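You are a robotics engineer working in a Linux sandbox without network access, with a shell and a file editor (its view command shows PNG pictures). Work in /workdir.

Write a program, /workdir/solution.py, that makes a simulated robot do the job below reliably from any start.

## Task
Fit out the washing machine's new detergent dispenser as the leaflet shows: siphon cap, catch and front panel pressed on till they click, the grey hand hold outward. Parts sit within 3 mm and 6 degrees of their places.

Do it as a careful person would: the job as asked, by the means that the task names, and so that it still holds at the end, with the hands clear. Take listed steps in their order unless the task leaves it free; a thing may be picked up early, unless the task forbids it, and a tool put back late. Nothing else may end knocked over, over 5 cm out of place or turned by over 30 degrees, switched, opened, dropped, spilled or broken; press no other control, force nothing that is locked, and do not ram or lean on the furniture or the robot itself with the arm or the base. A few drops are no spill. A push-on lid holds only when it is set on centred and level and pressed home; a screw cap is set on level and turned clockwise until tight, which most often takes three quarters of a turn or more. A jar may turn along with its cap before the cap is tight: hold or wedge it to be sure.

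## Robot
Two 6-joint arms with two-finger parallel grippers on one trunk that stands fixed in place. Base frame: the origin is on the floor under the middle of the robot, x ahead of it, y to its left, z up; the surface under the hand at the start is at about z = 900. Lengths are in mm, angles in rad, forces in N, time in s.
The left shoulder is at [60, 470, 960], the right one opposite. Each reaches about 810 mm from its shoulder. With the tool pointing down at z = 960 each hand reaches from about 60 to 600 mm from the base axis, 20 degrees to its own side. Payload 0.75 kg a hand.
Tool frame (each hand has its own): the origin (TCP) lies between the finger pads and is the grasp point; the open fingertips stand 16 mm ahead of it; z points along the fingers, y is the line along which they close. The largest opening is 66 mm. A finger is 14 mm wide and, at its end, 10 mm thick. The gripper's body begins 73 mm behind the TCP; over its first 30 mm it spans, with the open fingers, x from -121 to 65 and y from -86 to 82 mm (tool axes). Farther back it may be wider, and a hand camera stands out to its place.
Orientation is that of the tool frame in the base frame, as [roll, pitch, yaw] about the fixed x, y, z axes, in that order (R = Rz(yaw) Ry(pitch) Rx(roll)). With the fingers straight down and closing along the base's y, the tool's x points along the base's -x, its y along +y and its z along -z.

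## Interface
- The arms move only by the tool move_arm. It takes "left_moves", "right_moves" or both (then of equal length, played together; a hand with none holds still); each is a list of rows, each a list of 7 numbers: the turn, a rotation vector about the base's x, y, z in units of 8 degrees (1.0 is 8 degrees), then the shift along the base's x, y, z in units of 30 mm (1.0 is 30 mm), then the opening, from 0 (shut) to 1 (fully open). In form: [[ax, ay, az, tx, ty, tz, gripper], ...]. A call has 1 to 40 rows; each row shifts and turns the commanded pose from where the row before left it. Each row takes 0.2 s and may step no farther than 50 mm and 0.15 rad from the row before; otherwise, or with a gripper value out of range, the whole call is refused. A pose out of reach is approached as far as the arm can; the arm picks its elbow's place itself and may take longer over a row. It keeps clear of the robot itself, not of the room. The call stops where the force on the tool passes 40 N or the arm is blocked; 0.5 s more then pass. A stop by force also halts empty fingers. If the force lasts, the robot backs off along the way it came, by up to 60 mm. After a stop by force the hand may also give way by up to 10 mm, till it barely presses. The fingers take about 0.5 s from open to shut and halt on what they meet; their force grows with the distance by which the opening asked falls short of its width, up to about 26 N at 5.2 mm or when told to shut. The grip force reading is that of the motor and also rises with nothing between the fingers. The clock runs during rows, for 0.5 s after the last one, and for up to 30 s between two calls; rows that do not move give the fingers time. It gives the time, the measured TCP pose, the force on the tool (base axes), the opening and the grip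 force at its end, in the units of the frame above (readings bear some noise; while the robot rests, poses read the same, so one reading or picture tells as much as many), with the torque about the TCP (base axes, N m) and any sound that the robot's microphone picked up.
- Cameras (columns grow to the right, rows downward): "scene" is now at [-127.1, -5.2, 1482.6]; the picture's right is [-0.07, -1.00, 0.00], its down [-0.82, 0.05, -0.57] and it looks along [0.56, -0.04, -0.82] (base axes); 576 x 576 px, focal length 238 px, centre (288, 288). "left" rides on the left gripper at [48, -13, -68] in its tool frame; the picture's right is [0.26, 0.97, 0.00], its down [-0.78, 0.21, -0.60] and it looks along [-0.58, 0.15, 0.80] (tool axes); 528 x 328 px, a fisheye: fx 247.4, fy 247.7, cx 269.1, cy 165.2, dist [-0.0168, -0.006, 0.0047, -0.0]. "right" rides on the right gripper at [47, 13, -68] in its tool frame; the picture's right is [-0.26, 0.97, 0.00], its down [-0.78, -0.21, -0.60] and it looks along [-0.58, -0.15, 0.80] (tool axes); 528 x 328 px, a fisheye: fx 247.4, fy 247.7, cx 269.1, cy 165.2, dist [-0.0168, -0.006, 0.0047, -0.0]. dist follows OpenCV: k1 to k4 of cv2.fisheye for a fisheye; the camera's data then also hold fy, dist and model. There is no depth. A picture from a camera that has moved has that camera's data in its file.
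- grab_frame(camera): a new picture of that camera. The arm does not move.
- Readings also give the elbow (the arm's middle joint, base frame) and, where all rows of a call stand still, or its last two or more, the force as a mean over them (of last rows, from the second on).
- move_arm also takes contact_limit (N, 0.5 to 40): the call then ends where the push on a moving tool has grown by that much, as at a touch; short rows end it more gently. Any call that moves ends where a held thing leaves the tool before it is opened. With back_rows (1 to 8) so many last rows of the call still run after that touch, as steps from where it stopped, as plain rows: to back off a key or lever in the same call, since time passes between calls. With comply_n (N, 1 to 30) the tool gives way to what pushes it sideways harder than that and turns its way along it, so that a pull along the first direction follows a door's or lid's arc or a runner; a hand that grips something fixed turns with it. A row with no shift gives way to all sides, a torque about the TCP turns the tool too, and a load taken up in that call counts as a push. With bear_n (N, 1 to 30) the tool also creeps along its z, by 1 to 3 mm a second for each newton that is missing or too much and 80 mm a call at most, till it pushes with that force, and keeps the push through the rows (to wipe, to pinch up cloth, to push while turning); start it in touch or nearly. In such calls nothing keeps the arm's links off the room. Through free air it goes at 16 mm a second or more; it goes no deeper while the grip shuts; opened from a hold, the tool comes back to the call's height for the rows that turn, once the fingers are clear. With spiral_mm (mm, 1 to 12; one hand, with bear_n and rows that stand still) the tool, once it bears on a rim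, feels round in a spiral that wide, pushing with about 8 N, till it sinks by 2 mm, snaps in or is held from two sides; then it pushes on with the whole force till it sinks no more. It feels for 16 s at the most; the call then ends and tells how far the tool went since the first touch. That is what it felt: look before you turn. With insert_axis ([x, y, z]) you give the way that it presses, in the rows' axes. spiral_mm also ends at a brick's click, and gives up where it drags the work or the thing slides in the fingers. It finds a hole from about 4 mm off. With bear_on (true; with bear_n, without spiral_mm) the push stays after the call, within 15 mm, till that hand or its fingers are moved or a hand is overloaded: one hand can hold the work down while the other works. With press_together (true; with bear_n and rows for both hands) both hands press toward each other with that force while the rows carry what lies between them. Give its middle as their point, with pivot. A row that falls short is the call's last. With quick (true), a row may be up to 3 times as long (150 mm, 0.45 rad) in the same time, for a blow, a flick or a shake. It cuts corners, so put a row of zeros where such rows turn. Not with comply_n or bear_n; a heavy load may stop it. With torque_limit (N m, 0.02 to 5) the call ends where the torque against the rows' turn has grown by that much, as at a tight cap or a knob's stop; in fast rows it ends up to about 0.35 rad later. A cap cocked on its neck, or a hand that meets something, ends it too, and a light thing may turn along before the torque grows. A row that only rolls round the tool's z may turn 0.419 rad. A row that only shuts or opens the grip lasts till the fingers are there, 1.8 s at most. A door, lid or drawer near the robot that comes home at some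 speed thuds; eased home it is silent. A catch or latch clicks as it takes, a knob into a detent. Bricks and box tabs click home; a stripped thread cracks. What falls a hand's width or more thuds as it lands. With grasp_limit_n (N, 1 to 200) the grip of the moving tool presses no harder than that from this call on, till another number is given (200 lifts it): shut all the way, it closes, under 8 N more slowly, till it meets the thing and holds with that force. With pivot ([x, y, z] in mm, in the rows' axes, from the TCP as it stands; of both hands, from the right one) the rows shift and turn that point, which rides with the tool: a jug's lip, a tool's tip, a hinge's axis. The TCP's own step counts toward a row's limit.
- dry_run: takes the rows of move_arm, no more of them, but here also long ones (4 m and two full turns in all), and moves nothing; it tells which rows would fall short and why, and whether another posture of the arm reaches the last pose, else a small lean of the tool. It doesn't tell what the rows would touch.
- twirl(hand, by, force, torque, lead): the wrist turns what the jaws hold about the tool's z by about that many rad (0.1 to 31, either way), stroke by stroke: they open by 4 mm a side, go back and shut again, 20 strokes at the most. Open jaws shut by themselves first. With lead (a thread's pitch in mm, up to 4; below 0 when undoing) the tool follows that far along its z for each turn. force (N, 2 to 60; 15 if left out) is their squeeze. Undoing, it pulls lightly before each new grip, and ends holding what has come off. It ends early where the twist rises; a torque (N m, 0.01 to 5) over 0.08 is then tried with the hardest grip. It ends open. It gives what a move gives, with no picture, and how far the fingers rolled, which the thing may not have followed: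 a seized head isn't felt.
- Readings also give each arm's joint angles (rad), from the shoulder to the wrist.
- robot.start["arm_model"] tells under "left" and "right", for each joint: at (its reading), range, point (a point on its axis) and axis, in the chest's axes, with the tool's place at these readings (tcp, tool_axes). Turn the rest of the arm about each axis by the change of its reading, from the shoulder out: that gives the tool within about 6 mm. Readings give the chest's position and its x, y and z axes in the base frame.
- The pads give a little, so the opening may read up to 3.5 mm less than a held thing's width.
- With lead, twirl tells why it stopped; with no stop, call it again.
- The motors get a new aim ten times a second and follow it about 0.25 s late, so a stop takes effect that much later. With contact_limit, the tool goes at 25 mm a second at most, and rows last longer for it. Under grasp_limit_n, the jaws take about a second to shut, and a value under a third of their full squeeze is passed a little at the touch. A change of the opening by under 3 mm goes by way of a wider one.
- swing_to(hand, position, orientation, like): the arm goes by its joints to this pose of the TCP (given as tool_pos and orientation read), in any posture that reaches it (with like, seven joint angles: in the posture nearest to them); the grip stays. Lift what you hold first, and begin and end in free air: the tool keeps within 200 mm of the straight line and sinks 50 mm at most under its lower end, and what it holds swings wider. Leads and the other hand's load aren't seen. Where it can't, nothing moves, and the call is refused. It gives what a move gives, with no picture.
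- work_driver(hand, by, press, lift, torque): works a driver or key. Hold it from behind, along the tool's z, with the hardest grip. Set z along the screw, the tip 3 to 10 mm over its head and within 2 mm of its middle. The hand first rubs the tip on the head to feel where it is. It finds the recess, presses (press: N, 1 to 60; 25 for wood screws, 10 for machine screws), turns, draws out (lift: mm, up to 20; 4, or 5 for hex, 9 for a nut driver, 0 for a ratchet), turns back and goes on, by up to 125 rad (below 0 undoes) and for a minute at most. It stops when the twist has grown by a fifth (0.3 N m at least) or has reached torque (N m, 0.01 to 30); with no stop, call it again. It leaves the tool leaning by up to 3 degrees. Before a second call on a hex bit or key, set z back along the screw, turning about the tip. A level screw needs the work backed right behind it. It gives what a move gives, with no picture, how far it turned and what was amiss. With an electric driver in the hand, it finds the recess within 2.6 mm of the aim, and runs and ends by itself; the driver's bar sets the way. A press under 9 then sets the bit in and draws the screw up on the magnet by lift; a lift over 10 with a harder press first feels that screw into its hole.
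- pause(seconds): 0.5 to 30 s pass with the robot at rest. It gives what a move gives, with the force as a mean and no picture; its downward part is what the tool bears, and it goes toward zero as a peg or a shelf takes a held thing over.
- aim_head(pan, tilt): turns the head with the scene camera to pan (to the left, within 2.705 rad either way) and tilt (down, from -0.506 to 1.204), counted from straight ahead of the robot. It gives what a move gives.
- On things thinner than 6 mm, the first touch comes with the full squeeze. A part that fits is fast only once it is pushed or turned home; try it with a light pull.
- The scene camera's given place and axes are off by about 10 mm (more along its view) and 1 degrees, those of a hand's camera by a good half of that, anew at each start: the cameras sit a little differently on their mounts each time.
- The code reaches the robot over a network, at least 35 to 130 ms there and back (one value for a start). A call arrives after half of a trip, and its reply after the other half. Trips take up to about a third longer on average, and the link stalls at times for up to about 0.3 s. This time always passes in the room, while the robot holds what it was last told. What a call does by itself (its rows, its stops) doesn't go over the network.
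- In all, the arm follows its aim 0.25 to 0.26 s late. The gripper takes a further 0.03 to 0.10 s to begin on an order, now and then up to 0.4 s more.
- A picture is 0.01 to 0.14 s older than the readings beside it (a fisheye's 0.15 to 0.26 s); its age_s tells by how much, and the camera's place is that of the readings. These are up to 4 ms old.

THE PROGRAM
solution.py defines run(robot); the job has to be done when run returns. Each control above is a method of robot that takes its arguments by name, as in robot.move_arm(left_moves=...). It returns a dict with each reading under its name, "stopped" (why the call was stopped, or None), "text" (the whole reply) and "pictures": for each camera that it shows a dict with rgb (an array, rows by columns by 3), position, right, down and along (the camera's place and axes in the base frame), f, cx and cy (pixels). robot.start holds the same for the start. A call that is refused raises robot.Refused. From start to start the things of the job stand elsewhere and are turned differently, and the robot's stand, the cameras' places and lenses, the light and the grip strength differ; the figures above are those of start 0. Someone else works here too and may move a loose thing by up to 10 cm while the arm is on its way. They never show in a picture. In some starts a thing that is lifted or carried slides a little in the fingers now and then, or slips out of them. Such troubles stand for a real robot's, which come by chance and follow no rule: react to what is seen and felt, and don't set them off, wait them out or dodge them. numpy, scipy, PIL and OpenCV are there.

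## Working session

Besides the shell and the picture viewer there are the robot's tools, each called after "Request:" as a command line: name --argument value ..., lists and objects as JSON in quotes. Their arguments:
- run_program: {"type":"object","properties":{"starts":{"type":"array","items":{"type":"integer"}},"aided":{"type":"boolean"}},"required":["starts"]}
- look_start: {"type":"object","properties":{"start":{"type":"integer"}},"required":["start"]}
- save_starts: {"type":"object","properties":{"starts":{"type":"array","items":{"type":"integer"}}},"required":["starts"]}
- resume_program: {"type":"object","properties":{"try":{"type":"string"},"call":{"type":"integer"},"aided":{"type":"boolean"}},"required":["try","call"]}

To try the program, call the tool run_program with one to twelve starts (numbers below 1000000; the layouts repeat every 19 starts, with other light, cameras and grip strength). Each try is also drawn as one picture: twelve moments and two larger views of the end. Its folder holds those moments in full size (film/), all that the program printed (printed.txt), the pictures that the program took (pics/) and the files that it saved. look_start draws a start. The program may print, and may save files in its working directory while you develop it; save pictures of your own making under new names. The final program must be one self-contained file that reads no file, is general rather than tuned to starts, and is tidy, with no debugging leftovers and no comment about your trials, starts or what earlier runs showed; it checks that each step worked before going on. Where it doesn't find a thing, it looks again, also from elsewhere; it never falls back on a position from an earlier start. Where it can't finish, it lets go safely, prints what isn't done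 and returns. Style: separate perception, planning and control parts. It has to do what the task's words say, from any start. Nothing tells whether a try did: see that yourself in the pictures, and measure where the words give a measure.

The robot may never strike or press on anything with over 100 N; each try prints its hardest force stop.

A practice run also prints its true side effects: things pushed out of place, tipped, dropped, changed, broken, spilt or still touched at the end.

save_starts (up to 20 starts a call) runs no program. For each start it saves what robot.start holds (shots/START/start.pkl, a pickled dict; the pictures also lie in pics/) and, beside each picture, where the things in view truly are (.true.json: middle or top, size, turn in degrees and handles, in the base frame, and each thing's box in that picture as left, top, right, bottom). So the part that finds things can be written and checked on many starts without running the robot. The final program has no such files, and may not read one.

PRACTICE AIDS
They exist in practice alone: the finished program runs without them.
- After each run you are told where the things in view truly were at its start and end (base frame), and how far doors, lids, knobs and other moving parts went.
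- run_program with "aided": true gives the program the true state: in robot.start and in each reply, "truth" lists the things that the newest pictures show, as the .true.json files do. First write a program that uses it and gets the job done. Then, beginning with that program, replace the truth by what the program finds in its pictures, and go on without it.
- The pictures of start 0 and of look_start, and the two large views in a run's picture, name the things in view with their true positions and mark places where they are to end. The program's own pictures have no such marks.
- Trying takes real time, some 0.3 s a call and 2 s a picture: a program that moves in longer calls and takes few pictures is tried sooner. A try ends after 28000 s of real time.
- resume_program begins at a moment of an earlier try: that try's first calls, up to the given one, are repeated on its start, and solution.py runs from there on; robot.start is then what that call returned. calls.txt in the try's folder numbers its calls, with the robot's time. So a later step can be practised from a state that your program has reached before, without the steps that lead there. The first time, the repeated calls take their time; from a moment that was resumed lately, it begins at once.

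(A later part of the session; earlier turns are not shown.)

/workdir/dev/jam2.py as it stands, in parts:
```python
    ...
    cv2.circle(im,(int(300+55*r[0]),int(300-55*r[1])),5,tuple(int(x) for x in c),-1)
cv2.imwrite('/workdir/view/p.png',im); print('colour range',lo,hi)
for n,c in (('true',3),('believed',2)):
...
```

Request:
run_program --starts '[65,66,67,68,69,70,71,72,73,74]' --aided false

```text
start 65: the program ran to its end; ended at 456 s after 252 calls; force stops 0; side effects: none; picture: runs/033_start65/film.png
truly, at the start (base frame, mm): white detergent dispenser middle [432.0, 278.0, 925.0], turned -9.0 degrees; blue liquid flap middle [509.0, -309.0, 936.0], turned -107.0 degrees; purple softener cover middle [463.0, -214.0, 914.0], turned 93.0 degrees; blue siphon cap middle [455.0, -122.0, 926.0], turned -121.0 degrees; green release catch middle [317.0, -97.0, 911.0], turned -83.0 degrees; dispenser front panel middle [456.0, 48.0, 934.0], turned 32.0 degrees; floor spray bottle head middle [639.0, 267.0, 1036.0], turned -78.0 degrees; floor spray bottle trigger middle [632.0, 297.0, 1114.0], turned to -0.0 degrees (shut 0.0, open 20.0); floor spray bottle middle [640.0, 260.0, 1003.0], turned -78.0 degrees; oven mode dial middle [249.0, -260.0, 798.0], turned to 0.0 degrees (shut 0.0, open 270.0); flap stand middle [509.0, -309.0, 911.0], turned -107.0 degrees; top drawer middle [506.0, 135.0, 772.0], slid to 0.0 (shut 0.0, open 475.0)
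truly, at the end (base frame, mm): white detergent dispenser middle [431.0, -87.0, 925.0], turned 1.0 degrees; blue liquid flap middle [471.0, -127.0, 922.0], turned -89.0 degrees; purple softener cover middle [463.0, -214.0, 914.0], turned 93.0 degrees; blue siphon cap middle [391.0, -210.0, 926.0], turned -153.0 degrees; green release catch middle [314.0, -209.0, 911.0], turned 121.0 degrees; dispenser front panel middle [365.0, -319.0, 934.0], turned -118.0 degrees; leaflet middle [412.0, 631.0, 1033.0], turned -88.0 degrees; oven temperature dial middle [249.0, -600.0, 798.0], turned to 0.0 degrees (shut 0.0, open 260.0); oven mode dial middle [249.0, -260.0, 798.0], turned to 0.0 degrees (shut 0.0, open 270.0)
truly, parts that move: floor spray bottle trigger turns from 0 (shut) to 20 (open) degrees: -0 at the start, -0 to -0 on the way, -0 at the end; oven mode dial turns from 0 (shut) to 270 (open) degrees: 0 at the start, 0 to 0 on the way, 0 at the end; top drawer slides from 0 (shut) to 475 (open) mm: 0 at the start, 0 to 0 on the way, 0 at the end; oven temperature dial turns from 0 (shut) to 260 (open) degrees: 0 at the start, 0 to 0 on the way, 0 at the end; second drawer slides from 0 (shut) to 475 (open) mm: 0 at the start, 0 to 0 on the way, 0 at the end
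The right hand moves the catch.
The right hand moves the siphon cap.
The right hand moves the catch.
The right hand moves the siphon cap.
The left hand moves the front panel.
The right hand moves the front panel.
The left hand moves the dispenser.
Setback: the dispenser is not where it was.
The left hand moves the dispenser.
The right hand fits the flap.
Setback: the flap is not in its seat.
There is no way to bring the flap to its seat.
Not fitted: flap, siphon cap, cover, catch, front panel.

start 66: the program ran to its end; ended at 494 s after 373 calls; force stops 0; side effects: none; picture: runs/033_start66/film.png
truly, at the start (base frame, mm): white detergent dispenser middle [453.0, 76.0, 925.0], turned -81.0 degrees; blue liquid flap middle [562.0, -443.0, 936.0], turned -99.0 degrees; purple softener cover middle [548.0, -126.0, 914.0], turned -94.0 degrees; blue siphon cap middle [537.0, -249.0, 926.0], turned 129.0 degrees; green release catch middle [385.0, -327.0, 911.0], turned -61.0 degrees; dispenser front panel middle [405.0, -149.0, 934.0], turned -32.0 degrees; floor spray bottle trigger middle [682.0, 97.0, 1114.0], turned to -0.0 degrees (shut 0.0, open 20.0); floor spray bottle head middle [689.0, 67.0, 1036.0], turned -78.0 degrees; floor spray bottle middle [690.0, 60.0, 1003.0], turned -78.0 degrees; flap stand middle [562.0, -444.0, 911.0], turned -99.0 degrees; oven mode dial middle [299.0, -460.0, 798.0], turned to 0.0 degrees (shut 0.0, open 270.0); top drawer middle [556.0, -65.0, 772.0], slid to 0.0 (shut 0.0, open 475.0)
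truly, at the end (base frame, mm): white detergent dispenser middle [411.0, -165.0, 925.0], turned -89.0 degrees; blue liquid flap middle [372.0, -199.0, 934.0], turned -89.0 degrees; purple softener cover middle [423.0, -134.0, 948.0], turned -89.0 degrees; blue siphon cap middle [427.0, -246.0, 936.0], turned 116.0 degrees; green release catch middle [467.0, -252.0, 951.0], turned 91.0 degrees; dispenser front panel middle [409.0, -53.0, 940.0], turned -89.0 degrees; leaflet middle [464.0, 449.0, 1033.0], turned -86.0 degrees; oven mode dial middle [299.0, -460.0, 798.0], turned to 0.0 degrees (shut 0.0, open 270.0)
truly, parts that move: floor spray bottle trigger turns from 0 (shut) to 20 (open) degrees: -0 at the start, -0 to -0 on the way, -0 at the end; oven mode dial turns from 0 (shut) to 270 (open) degrees: 0 at the start, 0 to 0 on the way, 0 at the end; top drawer slides from 0 (shut) to 475 (open) mm: 0 at the start, 0 to 0 on the way, 0 at the end; second drawer slides from 0 (shut) to 475 (open) mm: 0 at the start, 0 to 0 on the way, 0 at the end; oven temperature dial turns from 0 (shut) to 260 (open) degrees: 0 at the start, 0 to 0 on the way, 0 at the end
The right hand moves the cover.
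The right hand moves the front panel.
The right hand moves the dispenser.
The right hand fits the flap.
The right hand fits the siphon cap.
The right hand fits the cover.
The right hand fits the catch.
The catch is pressed again.
The right hand fits the front panel.
The front panel is pressed again.
All parts are fitted.

start 67: the program ran to its end; ended at 491 s after 329 calls; force stops 0; side effects: none; picture: runs/033_start67/film.png
truly, at the start (base frame, mm): white detergent dispenser middle [439.0, 248.0, 925.0], turned 124.0 degrees; blue liquid flap middle [518.0, -318.0, 936.0], turned -58.0 degrees; purple softener cover middle [424.0, 64.0, 914.0], turned 9.0 degrees; blue siphon cap middle [318.0, 2.0, 926.0], turned -5.0 degrees; green release catch middle [404.0, -170.0, 911.0], turned -111.0 degrees; dispenser front panel middle [456.0, -30.0, 934.0], turned -67.0 degrees; floor spray bottle trigger middle [632.0, 297.0, 1114.0], turned to -0.0 degrees (shut 0.0, open 20.0); floor spray bottle head middle [639.0, 267.0, 1036.0], turned -78.0 degrees; floor spray bottle middle [640.0, 260.0, 1003.0], turned -78.0 degrees; leaflet middle [417.0, 647.0, 1033.0], turned -89.0 degrees; oven mode dial middle [249.0, -260.0, 798.0], turned to 0.0 degrees (shut 0.0, open 270.0); flap stand middle [519.0, -319.0, 911.0], turned -58.0 degrees; top drawer middle [506.0, 135.0, 772.0], slid to 0.0 (shut 0.0, open 475.0)
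truly, at the end (base frame, mm): white detergent dispenser middle [354.0, -67.0, 925.0], turned 91.0 degrees; blue liquid flap middle [393.0, -33.0, 934.0], turned -89.0 degrees; purple softener cover middle [341.0, -99.0, 948.0], turned 91.0 degrees; blue siphon cap middle [339.0, 13.0, 936.0], turned -50.0 degrees; green release catch middle [299.0, 20.0, 951.0], turned -89.0 degrees; dispenser front panel middle [356.0, -179.0, 940.0], turned 91.0 degrees; leaflet middle [417.0, 647.0, 1033.0], turned -89.0 degrees; oven temperature dial middle [249.0, -600.0, 798.0], turned to 0.0 degrees (shut 0.0, open 260.0); oven mode dial middle [249.0, -260.0, 798.0], turned to 0.0 degrees (shut 0.0, open 270.0)
truly, parts that move: floor spray bottle trigger turns from 0 (shut) to 20 (open) degrees: -0 at the start, -0 to -0 on the way, -0 at the end; oven mode dial turns from 0 (shut) to 270 (open) degrees: 0 at the start, 0 to 0 on the way, 0 at the end; top drawer slides from 0 (shut) to 475 (open) mm: 0 at the start, 0 to 0 on the way, 0 at the end; oven temperature dial turns from 0 (shut) to 260 (open) degrees: 0 at the start, 0 to 0 on the way, 0 at the end; second drawer slides from 0 (shut) to 475 (open) mm: 0 at the start, 0 to 0 on the way, 0 at the end; oven door turns from 0 (shut) to 88 (open) degrees: -0 at the start, -0 to -0 on the way, -0 at the end
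The right hand moves the cover.
The right hand moves the catch.
Setback: the catch is not where it was.
The right hand moves the siphon cap.
The right hand moves the front panel.
The left hand moves the dispenser.
The right hand fits the flap.
The right hand fits the siphon cap.
The right hand fits the cover.
The right hand fits the catch.
The catch is pressed again.
The right hand fits the front panel.
All parts are fitted.

start 68: the program ran to its end; ended at 645 s after 376 calls; force stops 1, the hardest at 40 N; side effects: dd front is still touched; picture: runs/033_start68/film.png
truly, at the start (base frame, mm): white detergent dispenser middle [509.0, 155.0, 925.0], turned -85.0 degrees; blue liquid flap middle [466.0, -410.0, 936.0], turned -119.0 degrees; purple softener cover middle [430.0, -72.0, 914.0], turned 137.0 degrees; blue siphon cap middle [532.0, -272.0, 926.0], turned -99.0 degrees; green release catch middle [459.0, -526.0, 911.0], turned 110.0 degrees; dispenser front panel middle [510.0, -214.0, 934.0], turned 78.0 degrees; flap stand middle [465.0, -411.0, 911.0], turned -119.0 degrees; oven mode dial middle [299.0, -410.0, 798.0], turned to 0.0 degrees (shut 0.0, open 270.0); floor spray bottle trigger middle [682.0, 147.0, 1114.0], turned to -0.0 degrees (shut 0.0, open 20.0); floor spray bottle head middle [689.0, 117.0, 1036.0], turned -78.0 degrees; floor spray bottle middle [690.0, 110.0, 1003.0], turned -78.0 degrees
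truly, at the end (base frame, mm): white detergent dispenser middle [293.0, -449.0, 914.0], turned -29.0 degrees; blue liquid flap middle [299.0, -500.0, 926.0], turned -29.0 degrees; purple softener cover middle [263.0, -423.0, 928.0], turned 151.0 degrees; blue siphon cap middle [363.0, -474.0, 949.0], turned -90.0 degrees; green release catch middle [382.0, -442.0, 972.0], turned -29.0 degrees; dispenser front panel middle [194.0, -397.0, 898.0], turned -28.0 degrees; leaflet middle [457.0, 512.0, 1033.0], turned -92.0 degrees; flap stand middle [465.0, -411.0, 911.0], turned -119.0 degrees; oven temperature dial middle [299.0, -750.0, 798.0], turned to 0.0 degrees (shut 0.0, open 260.0)
truly, parts that move: oven mode dial turns from 0 (shut) to 270 (open) degrees: 0 at the start, 0 to 0 on the way, 0 at the end; floor spray bottle trigger turns from 0 (shut) to 20 (open) degrees: -0 at the start, -0 to -0 on the way, -0 at the end; oven temperature dial turns from 0 (shut) to 260 (open) degrees: 0 at the start, 0 to 0 on the way, 0 at the end; top drawer slides from 0 (shut) to 475 (open) mm: 0 at the start, 0 to 0 on the way, 0 at the end; second drawer slides from 0 (shut) to 475 (open) mm: 0 at the start, 0 to 0 on the way, 0 at the end; oven door turns from 0 (shut) to 88 (open) degrees: -0 at the start, -0 to -0 on the way, -0 at the end
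The right hand moves the cover.
Setback: the cover is not where it was.
The right hand moves the cover.
The right hand moves the front panel.
The right hand moves the dispenser.
The right hand fits the flap.
The right hand fits the siphon cap.
The right hand fits the cover.
Setback: the cover is not where it was.
The right hand fits the cover.
The right hand fits the catch.
The catch is pressed again.
The right hand fits the front panel.
Setback: the front panel is not in its seat.
The right hand fits the front panel.
Setback: the front panel is not where it was.
The right hand fits the front panel.
Setback: the front panel is not where it was.
The right hand fits the front panel.
Setback: the front panel is not where it was.
The right hand fits the front panel.
Setback: the front panel is not where it was.
The right hand fits the front panel.
Setback: the front panel is not where it was.
The right hand fits the front panel.
Setback: the front panel is not where it was.
The right hand fits the front panel.
Setback: the right hand was stopped.
The right hand fits the front panel.
Setback: the front panel is not where it was.
The right hand fits the front panel.
Setback: the front panel is not where it was.
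Not fitted: front panel.

start 69: the program ran to its end; ended at 483 s after 354 calls; force stops 0; side effects: none; picture: runs/033_start69/film.png
truly, at the start (base frame, mm): white detergent dispenser middle [451.0, 130.0, 925.0], turned -83.0 degrees; blue liquid flap middle [345.0, -437.0, 936.0], turned -94.0 degrees; purple softener cover middle [482.0, -200.0, 914.0], turned 174.0 degrees; blue siphon cap middle [478.0, -255.0, 926.0], turned -172.0 degrees; green release catch middle [385.0, -202.0, 911.0], turned -59.0 degrees; dispenser front panel middle [413.0, -92.0, 934.0], turned -59.0 degrees; flap stand middle [345.0, -438.0, 911.0], turned -94.0 degrees; floor spray bottle head middle [639.0, 167.0, 1036.0], turned -78.0 degrees; floor spray bottle trigger middle [632.0, 197.0, 1114.0], turned to -0.0 degrees (shut 0.0, open 20.0); oven mode dial middle [249.0, -360.0, 798.0], turned to 0.0 degrees (shut 0.0, open 270.0); floor spray bottle middle [640.0, 160.0, 1003.0], turned -78.0 degrees; top drawer middle [506.0, 35.0, 772.0], slid to 0.0 (shut 0.0, open 475.0); sponge middle [630.0, -370.0, 916.0]
truly, at the end (base frame, mm): white detergent dispenser middle [390.0, -47.0, 925.0], turned -73.0 degrees; blue liquid flap middle [362.0, -90.0, 934.0], turned -73.0 degrees; purple softener cover middle [392.0, -12.0, 948.0], turned -73.0 degrees; blue siphon cap middle [427.0, -120.0, 936.0], turned -164.0 degrees; green release catch middle [467.0, -115.0, 951.0], turned -72.0 degrees; dispenser front panel middle [357.0, 60.0, 940.0], turned -73.0 degrees; leaflet middle [401.0, 508.0, 1033.0], turned -90.0 degrees; flap stand middle [345.0, -438.0, 911.0], turned -94.0 degrees; oven mode dial middle [249.0, -360.0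, 798.0], turned to 0.0 degrees (shut 0.0, open 270.0); oven temperature dial middle [249.0, -700.0, 798.0], turned to 0.0 degrees (shut 0.0, open 260.0)
truly, parts that move: floor spray bottle trigger turns from 0 (shut) to 20 (open) degrees: -0 at the start, -0 to -0 on the way, -0 at the end; oven mode dial turns from 0 (shut) to 270 (open) degrees: 0 at the start, 0 to 0 on the way, 0 at the end; top drawer slides from 0 (shut) to 475 (open) mm: 0 at the start, 0 to 0 on the way, 0 at the end; oven temperature dial turns from 0 (shut) to 260 (open) degrees: 0 at the start, 0 to 0 on the way, 0 at the end; second drawer slides from 0 (shut) to 475 (open) mm: 0 at the start, 0 to 0 on the way, 0 at the end
The right hand moves the front panel.
The left hand moves the dispenser.
The right hand fits the flap.
The right hand fits the siphon cap.
The right hand fits the cover.
The right hand fits the catch.
The right hand fits the front panel.
The front panel is pressed again.
All parts are fitted.

start 70: the program ran to its end; ended at 563 s after 382 calls; force stops 0; side effects: none; picture: runs/033_start70/film.png
truly, at the start (base frame, mm): white detergent dispenser middle [578.0, 274.0, 925.0], turned 107.0 degrees; blue liquid flap middle [446.0, -329.0, 936.0], turned -81.0 degrees; purple softener cover middle [557.0, -111.0, 914.0], turned 42.0 degrees; blue siphon cap middle [520.0, -217.0, 926.0], turned -104.0 degrees; green release catch middle [428.0, -238.0, 911.0], turned -27.0 degrees; dispenser front panel middle [550.0, 83.0, 934.0], turned -103.0 degrees; flap stand middle [446.0, -330.0, 911.0], turned -81.0 degrees; oven mode dial middle [349.0, -260.0, 798.0], turned to 0.0 degrees (shut 0.0, open 270.0); floor spray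 bottle trigger middle [732.0, 297.0, 1114.0], turned to -0.0 degrees (shut 0.0, open 20.0); floor spray bottle head middle [739.0, 267.0, 1036.0], turned -78.0 degrees
truly, at the end (base frame, mm): white detergent dispenser middle [507.0, 132.0, 925.0], turned 45.0 degrees; blue liquid flap middle [558.0, 127.0, 934.0], turned -135.0 degrees; purple softener cover middle [475.0, 119.0, 948.0], turned 45.0 degrees; blue siphon cap middle [555.0, 198.0, 936.0], turned -90.0 degrees; green release catch middle [532.0, 232.0, 951.0], turned -135.0 degrees; dispenser front panel middle [427.0, 53.0, 940.0], turned 44.0 degrees; oven temperature dial middle [349.0, -600.0, 798.0], turned to 0.0 degrees (shut 0.0, open 260.0); flap stand middle [446.0, -330.0, 911.0], turned -81.0 degrees; leaflet middle [532.0, 669.0, 1033.0], turned -89.0 degrees
truly, parts that move: oven mode dial turns from 0 (shut) to 270 (open) degrees: 0 at the start, 0 to 0 on the way, 0 at the end; floor spray bottle trigger turns from 0 (shut) to 20 (open) degrees: -0 at the start, -0 to -0 on the way, -0 at the end; oven temperature dial turns from 0 (shut) to 260 (open) degrees: 0 at the start, 0 to 0 on the way, 0 at the end; top drawer slides from 0 (shut) to 475 (open) mm: 0 at the start, 0 to 0 on the way, 0 at the end; second drawer slides from 0 (shut) to 475 (open) mm: 0 at the start, 0 to 0 on the way, 0 at the end
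The right hand moves the cover.
The right hand moves the siphon cap.
The left hand moves the front panel.
The left hand moves the dispenser.
The right hand fits the flap.
The right hand fits the siphon cap.
The right hand fits the cover.
The right hand fits the catch.
The catch is pressed again.
The right hand moves the dispenser.
The left hand fits the front panel.
The front panel is pressed again.
All parts are fitted.

start 71: the program ran to its end; ended at 501 s after 349 calls; force stops 0; side effects: dd shell is still touched; dd front is still touched; picture: runs/033_start71/film.png
truly, at the start (base frame, mm): white detergent dispenser middle [423.0, 50.0, 925.0], turned -172.0 degrees; blue liquid flap middle [342.0, -469.0, 936.0], turned -106.0 degrees; purple softener cover middle [421.0, -122.0, 914.0], turned 14.0 degrees; blue siphon cap middle [328.0, -174.0, 926.0], turned -93.0 degrees; green release catch middle [446.0, -383.0, 911.0], turned -97.0 degrees; dispenser front panel middle [416.0, -230.0, 934.0], turned -77.0 degrees; leaflet middle [439.0, 407.0, 1033.0], turned -91.0 degrees; flap stand middle [342.0, -470.0, 911.0], turned -106.0 degrees; oven mode dial middle [249.0, -410.0, 798.0], turned to 0.0 degrees (shut 0.0, open 270.0); floor spray bottle trigger middle [632.0, 147.0, 1114.0], turned to -0.0 degrees (shut 0.0, open 20.0); floor spray bottle head middle [639.0, 117.0, 1036.0], turned -78.0 degrees; top drawer middle [506.0, -15.0, 772.0], slid to 0.0 (shut 0.0, open 475.0)
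truly, at the end (base frame, mm): white detergent dispenser middle [200.0, -626.0, 1089.0], turned -77.0 degrees; blue liquid flap middle [167.0, -668.0, 1081.0], turned 103.0 degrees; purple softener cover middle [195.0, -596.0, 1116.0], turned -77.0 degrees; blue siphon cap middle [226.0, -704.0, 1102.0], turned 7.0 degrees; dispenser front panel middle [168.0, -518.0, 1107.0], turned -78.0 degrees; flap stand middle [342.0, -468.0, 911.0], turned -105.0 degrees; leaflet middle [439.0, 407.0, 1033.0], turned -91.0 degrees; oven mode dial middle [249.0, -410.0, 798.0], turned to 0.0 degrees (shut 0.0, open 270.0); oven temperature dial middle [248.0, -750.0, 798.0], turned to 0.0 degrees (shut 0.0, open 260.0)
truly, parts that move: oven mode dial turns from 0 (shut) to 270 (open) degrees: 0 at the start, 0 to 0 on the way, 0 at the end; floor spray bottle trigger turns from 0 (shut) to 20 (open) degrees: -0 at the start, -0 to -0 on the way, -0 at the end; top drawer slides from 0 (shut) to 475 (open) mm: 0 at the start, 0 to 0 on the way, 0 at the end; oven temperature dial turns from 0 (shut) to 260 (open) degrees: 0 at the start, 0 to 0 on the way, 0 at the end; second drawer slides from 0 (shut) to 475 (open) mm: 0 at the start, 0 to 0 on the way, 0 at the end
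The right hand moves the cover.
The left hand moves the dispenser.
The right hand fits the flap.
The right hand fits the siphon cap.
The right hand fits the cover.
The right hand fits the catch.
The right hand fits the front panel.
Setback: the front panel is not in its seat.
Not found: front panel.
Not fitted: front panel.

start 72: the program ran to its end; ended at 455 s after 342 calls; force stops 0; side effects: none; picture: runs/033_start72/film.png
truly, at the start (base frame, mm): white detergent dispenser middle [431.0, 58.0, 925.0], turned -174.0 degrees; blue liquid flap middle [472.0, -542.0, 936.0], turned -109.0 degrees; purple softener cover middle [502.0, -328.0, 914.0], turned 27.0 degrees; blue siphon cap middle [495.0, -253.0, 926.0], turned -82.0 degrees; green release catch middle [332.0, -287.0, 911.0], turned 15.0 degrees; dispenser front panel middle [439.0, -137.0, 934.0], turned 122.0 degrees; leaflet middle [415.0, 405.0, 1033.0], turned -91.0 degrees; spare mop pad middle [615.0, 447.0, 905.0]; oven mode dial middle [249.0, -460.0, 798.0], turned to 0.0 degrees (shut 0.0, open 270.0); flap stand middle [472.0, -543.0, 911.0], turned -109.0 degrees; sponge middle [630.0, -470.0, 916.0]; floor spray bottle trigger middle [632.0, 97.0, 1114.0], turned to -0.0 degrees (shut 0.0, open 20.0)
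truly, at the end (base frame, mm): white detergent dispenser middle [404.0, -83.0, 925.0], turned 139.0 degrees; blue liquid flap middle [405.0, -31.0, 934.0], turned -41.0 degrees; purple softener cover middle [419.0, -113.0, 948.0], turned 139.0 degrees; blue siphon cap middle [334.0, -40.0, 936.0], turned -46.0 degrees; green release catch middle [302.0, -66.0, 951.0], turned 139.0 degrees; dispenser front panel middle [488.0, -157.0, 940.0], turned 139.0 degrees; leaflet middle [415.0, 405.0, 1033.0], turned -91.0 degrees; oven mode dial middle [249.0, -460.0, 798.0], turned to 0.0 degrees (shut 0.0, open 270.0); flap stand middle [472.0, -543.0, 911.0], turned -109.0 degrees
truly, parts that move: oven mode dial turns from 0 (shut) to 270 (open) degrees: 0 at the start, 0 to 0 on the way, 0 at the end; floor spray bottle trigger turns from 0 (shut) to 20 (open) degrees: -0 at the start, -0 to -0 on the way, -0 at the end; oven temperature dial turns from 0 (shut) to 260 (open) degrees: 0 at the start, 0 to 0 on the way, 0 at the end; top drawer slides from 0 (shut) to 475 (open) mm: 0 at the start, 0 to 0 on the way, 0 at the end; second drawer slides from 0 (shut) to 475 (open) mm: 0 at the start, 0 to 0 on the way, 0 at the end
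The right hand moves the front panel.
The left hand moves the dispenser.
The right hand fits the flap.
The right hand fits the siphon cap.
The right hand fits the cover.
The right hand fits the catch.
The catch is pressed again.
The right hand fits the front panel.
The front panel is pressed again.
All parts are fitted.

start 73: the program ran to its end; ended at 688 s after 508 calls; force stops 0; side effects: none; picture: runs/033_start73/film.png
truly, at the start (base frame, mm): white detergent dispenser middle [473.0, 275.0, 925.0], turned 108.0 degrees; blue liquid flap middle [490.0, -275.0, 936.0], turned -66.0 degrees; purple softener cover middle [367.0, -278.0, 914.0], turned 116.0 degrees; blue siphon cap middle [485.0, -104.0, 926.0], turned -99.0 degrees; green release catch middle [494.0, -194.0, 911.0], turned -105.0 degrees; dispenser front panel middle [491.0, 17.0, 934.0], turned 115.0 degrees; oven mode dial middle [299.0, -210.0, 798.0], turned to 0.0 degrees (shut 0.0, open 270.0); flap stand middle [490.0, -275.0, 911.0], turned -66.0 degrees
truly, at the end (base frame, mm): white detergent dispenser middle [466.0, -99.0, 925.0], turned 153.0 degrees; blue liquid flap middle [455.0, -48.0, 934.0], turned -27.0 degrees; purple softener cover middle [488.0, -125.0, 948.0], turned 153.0 degrees; blue siphon cap middle [388.0, -74.0, 936.0], turned -74.0 degrees; green release catch middle [363.0, -106.0, 951.0], turned -28.0 degrees; dispenser front panel middle [565.0, -150.0, 940.0], turned 153.0 degrees; oven temperature dial middle [299.0, -550.0, 798.0], turned to 0.0 degrees (shut 0.0, open 260.0); leaflet middle [469.0, 708.0, 1033.0], turned -93.0 degrees
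truly, parts that move: oven mode dial turns from 0 (shut) to 270 (open) degrees: 0 at the start, 0 to 0 on the way, 0 at the end; oven temperature dial turns from 0 (shut) to 260 (open) degrees: 0 at the start, 0 to 0 on the way, 0 at the end; top drawer slides from 0 (shut) to 475 (open) mm: 0 at the start, 0 to 0 on the way, 0 at the end; floor spray bottle trigger turns from 0 (shut) to 20 (open) degrees: -0 at the start, -0 to -0 on the way, -0 at the end; second drawer slides from 0 (shut) to 475 (open) mm: 0 at the start, 0 to 0 on the way, 0 at the end; oven door turns from 0 (shut) to 88 (open) degrees: -0 at the start, -0 to -0 on the way, -0 at the end
The right hand moves the siphon cap.
The right hand moves the front panel.
The left hand moves the dispenser.
The right hand moves the catch.
The right hand moves the dispenser.
The right hand moves the siphon cap.
The right hand moves the dispenser.
The right hand moves the dispenser.
The right hand moves the dispenser.
The right hand moves the dispenser.
The right hand moves the dispenser.
The right hand moves the dispenser.
The right hand fits the flap.
The right hand fits the siphon cap.
The right hand fits the cover.
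The right hand fits the catch.
Setback: the catch is not where it was.
The right hand fits the catch.
The catch is pressed again.
The right hand fits the front panel.
All parts are fitted.

start 74: the program ran to its end; ended at 386 s after 230 calls; force stops 0; side effects: none; picture: runs/033_start74/film.png
truly, at the start (base frame, mm): white detergent dispenser middle [419.0, 119.0, 925.0], turned 74.0 degrees; blue liquid flap middle [471.0, -483.0, 936.0], turned -115.0 degrees; purple softener cover middle [346.0, -493.0, 914.0], turned 102.0 degrees; blue siphon cap middle [441.0, -335.0, 926.0], turned -99.0 degrees; green release catch middle [385.0, -287.0, 911.0], turned -91.0 degrees; dispenser front panel middle [394.0, -111.0, 934.0], turned -174.0 degrees; leaflet middle [417.0, 512.0, 1033.0], turned -93.0 degrees; flap stand middle [471.0, -483.0, 911.0], turned -115.0 degrees; oven mode dial middle [249.0, -410.0, 798.0], turned to 0.0 degrees (shut 0.0, open 270.0); spare mop pad middle [615.0, 497.0, 905.0]; sponge middle [630.0, -420.0, 916.0]
truly, at the end (base frame, mm): white detergent dispenser middle [359.0, -126.0, 925.0], turned 93.0 degrees; blue liquid flap middle [397.0, -91.0, 934.0], turned -87.0 degrees; purple softener cover middle [348.0, -159.0, 948.0], turned -87.0 degrees; blue siphon cap middle [342.0, -46.0, 936.0], turned -135.0 degrees; green release catch middle [301.0, -41.0, 951.0], turned -87.0 degrees; dispenser front panel middle [365.0, -238.0, 940.0], turned 93.0 degrees; leaflet middle [417.0, 512.0, 1033.0], turned -93.0 degrees; oven mode dial middle [249.0, -410.0, 798.0], turned to 0.0 degrees (shut 0.0, open 270.0); flap stand middle [471.0, -483.0, 911.0], turned -115.0 degrees; oven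 temperature dial middle [248.0, -750.0, 798.0], turned to 0.0 degrees (shut 0.0, open 260.0)
truly, parts that move: oven mode dial turns from 0 (shut) to 270 (open) degrees: 0 at the start, 0 to 0 on the way, 0 at the end; oven temperature dial turns from 0 (shut) to 260 (open) degrees: 0 at the start, 0 to 0 on the way, 0 at the end; floor spray bottle trigger turns from 0 (shut) to 20 (open) degrees: -0 at the start, -0 to -0 on the way, -0 at the end; top drawer slides from 0 (shut) to 475 (open) mm: 0 at the start, 0 to 0 on the way, 0 at the end; second drawer slides from 0 (shut) to 475 (open) mm: 0 at the start, 0 to 0 on the way, 0 at the end; oven door turns from 0 (shut) to 88 (open) degrees: -0 at the start, -0 to -0 on the way, -0 at the end
The right hand moves the front panel.
The right hand moves the dispenser.
Setback: the dispenser is not where it was.
The right hand moves the dispenser.
The right hand fits the flap.
The right hand fits the siphon cap.
The right hand fits the cover.
The right hand fits the catch.
The catch is pressed again.
The right hand fits the front panel.
All parts are fitted.
```

View /workdir/runs/033_start71/film.png

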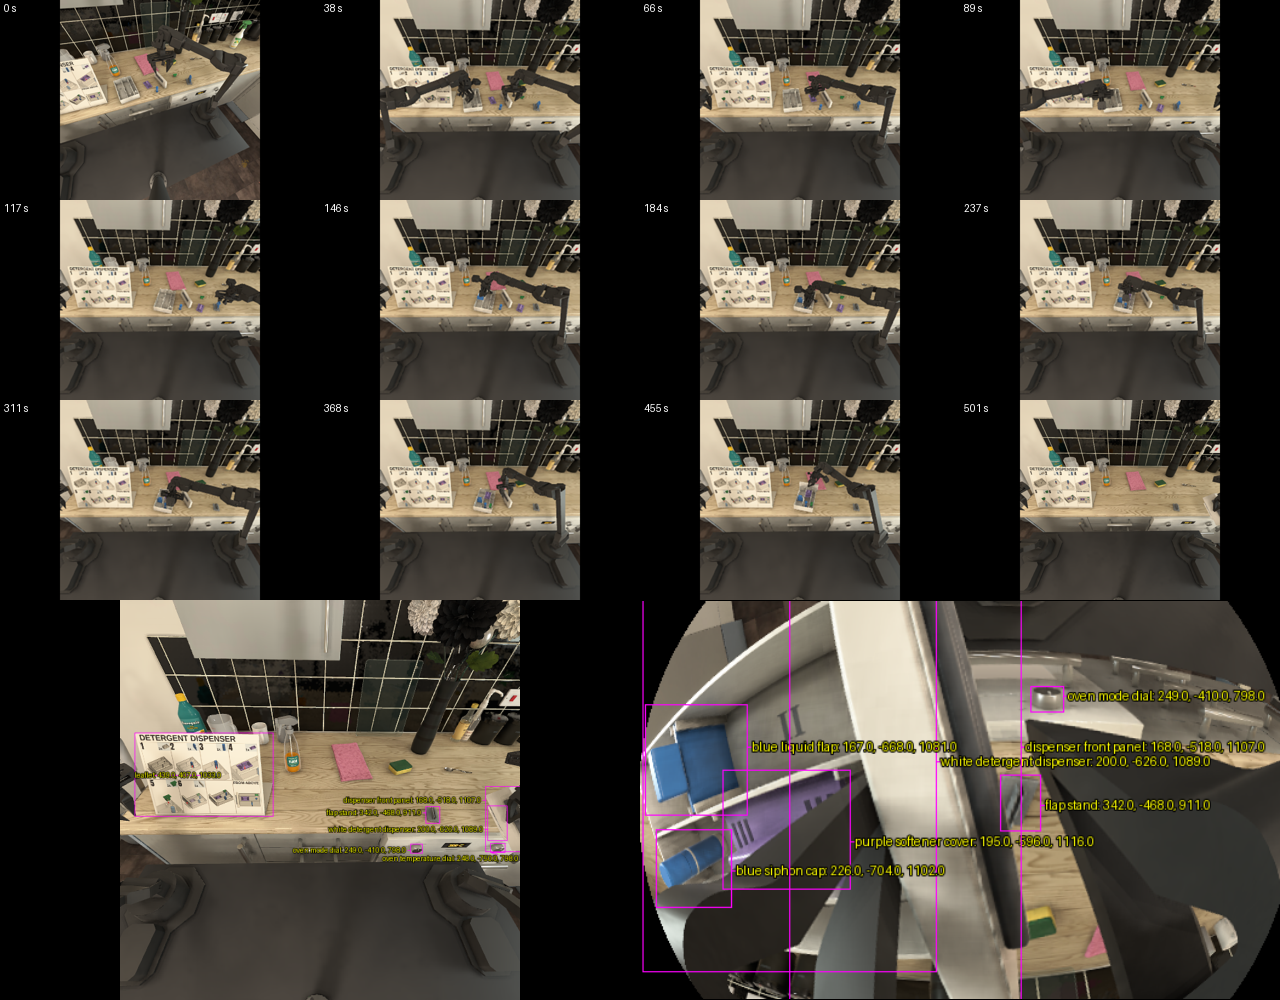

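```bash
cd /workdir; for s in 71 68 65; do ls runs/033_start$s/pics/*.png | tail -22 | xargs -n1 basename | tr '\n' ' '; echo; done; tail -60 runs/033_start71/calls.txt | cut -c1-60 | paste - - - - ; cat runs/033_start71/pics/$(ls runs/033_start71/pics | grep json | tail -1) | head -c 600
```

```text
301_right.png 310_right.png 316_right.png 328_right.png 330_right.png 335_right.png 338_right.png 347_right.png 352_right.png 355_right.png 357_right.png 365_right.png 367_right.png 369_right.png 371_scene.png 372_scene.png 374_left.png 376_left.png 378_right.png 380_right.png 382_right.png 384_right.png 
361_right.png 363_right.png 365_right.png 368_scene.png 370_right.png 372_right.png 375_right.png 378_right.png 380_right.png 383_right.png 385_scene.png 387_right.png 389_right.png 392_right.png 395_right.png 398_right.png 401_right.png 408_right.png 411_right.png 413_right.png 415_right.png 419_right.png 
226_right.png 230_right.png 234_right.png 237_right.png 240_right.png 242_right.png 245_right.png 249_right.png 257_right.png 259_right.png 261_right.png 263_scene.png 265_right.png 267_right.png 269_right.png 271_scene.png 273_right.png 275_right.png 277_right.png 279_left.png 281_left.png 283_right.png 
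290 413.5 s move_arm	291 414.9 s move_arm	292 416.9 s move_arm	293 416.9 s grab_frame
294 418.4 s move_arm	295 418.5 s grab_frame	296 420.2 s move_arm	297 421.2 s move_arm
298 422.1 s move_arm	299 423.1 s move_arm	300 423.2 s grab_frame	301 425.1 s move_arm
302 427.0 s move_arm	303 427.1 s grab_frame	304 428.6 s move_arm	305 429.6 s move_arm
306 430.6 s move_arm	307 431.5 s move_arm	308 432.5 s move_arm	309 433.5 s move_arm
310 434.4 s move_arm	311 434.5 s grab_frame	312 436.2 s move_arm	313 437.1 s move_arm
314 438.1 s move_arm	315 439.1 s move_arm	316 439.1 s grab_frame	317 440.7 s move_arm
318 441.7 s move_arm	319 441.7 s grab_frame	320 444.0 s move_arm	321 444.0 s grab_frame
322 446.5 s move_arm	323 448.4 s move_arm	324 449.6 s move_arm	325 451.4 s move_arm
326 453.2 s move_arm	327 455.1 s move_arm	328 455.3 s grab_frame	329 459.2 s move_arm
330 459.3 s grab_frame	331 463.7 s move_arm	332 463.8 s grab_frame	333 472.1 s move_arm
334 472.1 s grab_frame	335 472.7 s grab_frame	336 478.1 s move_arm	337 478.1 s grab_frame
338 480.6 s move_arm	339 480.6 s grab_frame	340 484.7 s move_arm	341 484.8 s grab_frame
342 488.9 s move_arm	343 488.9 s grab_frame	344 491.5 s move_arm	345 491.6 s grab_frame
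346 493.9 s move_arm	347 494.0 s grab_frame	348 498.4 s move_arm	349 500.6 s move_arm
{"position": [249.8, -656.7, 1185.3], "right": [0.3683, 0.9289, -0.038], "down": [0.7685, -0.2812, 0.5746], "along": [0.5231, -0.2408, -0.8175], "f": 247.4, "cx": 269.1, "cy": 165.2, "fy": 247.7, "dist": [-0.0168, -0.006, 0.0047, -0.0], "model": "fisheye", "age_s": 0.216}
```

```bash
cd /workdir; cat > dev/fp.py <<'E'
"""fp.py RUN_startN pic ... : sheet of the program's own pictures"""
import sys,cv2,numpy as np,glob
ims=[]
for a in sys.argv[2:]:
    f=glob.glob(f'/workdir/runs/{sys.argv[1]}/pics/{int(a):03d}_*.png')[0]; im=cv2.imread(f)
    im=cv2.resize(im,(528,328)) if im.shape[0]!=328 else im
    cv2.putText(im,a,(5,20),0,0.7,(0,0,255),2); ims.append(im)
while len(ims)%3: ims.append(0*ims[0])
cv2.imwrite('/workdir/view/p.png',np.vstack([np.hstack(ims[i:i+3]) for i in range(0,len(ims),3)]))
E
ls runs/033_start65/pics/*.png | tail -42 | xargs -n1 basename | tr '\n' ' '; echo; ls runs/033_start68/pics/*.png | tail -34 | xargs -n1 basename | tr '\n' ' '; python3 dev/fp.py 033_start65 226 230 234 237 240 242 245 249 257 259 261 265; sed -n 195,236p runs/033_start65/calls.txt | cut -c1-60 | paste - - - -
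```

```text
142_left.png 147_right.png 149_right.png 156_right.png 159_right.png 162_right.png 168_right.png 173_left.png 175_left.png 179_left.png 183_left.png 185_left.png 191_left.png 199_left.png 204_right.png 206_right.png 211_right.png 214_right.png 218_right.png 221_right.png 226_right.png 230_right.png 234_right.png 237_right.png 240_right.png 242_right.png 245_right.png 249_right.png 257_right.png 259_right.png 261_right.png 263_scene.png 265_right.png 267_right.png 269_right.png 271_scene.png 273_right.png 275_right.png 277_right.png 279_left.png 281_left.png 283_right.png 
324_right.png 326_right.png 329_right.png 332_right.png 336_right.png 338_right.png 342_right.png 346_right.png 348_right.png 351_right.png 355_right.png 358_right.png 361_right.png 363_right.png 365_right.png 368_scene.png 370_right.png 372_right.png 375_right.png 378_right.png 380_right.png 383_right.png 385_scene.png 387_right.png 389_right.png 392_right.png 395_right.png 398_right.png 401_right.png 408_right.png 411_right.png 413_right.png 415_right.png 419_right.png 195 363.5 s grab_frame	196 365.4 s move_arm	197 366.4 s move_arm	198 367.4 s move_arm
199 367.4 s grab_frame	200 369.9 s move_arm	201 371.9 s move_arm	202 371.9 s grab_frame
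203 374.8 s move_arm	204 375.7 s move_arm	205 375.8 s grab_frame	206 378.1 s move_arm
207 379.0 s move_arm	208 379.1 s grab_frame	209 381.1 s move_arm	210 381.2 s grab_frame
211 383.1 s move_arm	212 384.1 s move_arm	213 384.2 s grab_frame	214 386.7 s move_arm
215 387.6 s move_arm	216 389.6 s move_arm	217 389.6 s grab_frame	218 393.0 s move_arm
219 393.9 s move_arm	220 395.1 s move_arm	221 396.7 s move_arm	222 399.1 s move_arm
223 401.7 s move_arm	224 401.9 s grab_frame	225 403.8 s move_arm	226 403.9 s grab_frame
227 407.4 s move_arm	228 407.5 s grab_frame	229 413.6 s move_arm	230 413.6 s grab_frame
231 419.0 s move_arm	232 419.0 s grab_frame	233 421.3 s move_arm	234 421.4 s grab_frame
235 423.2 s move_arm	236 423.3 s grab_frame		
```

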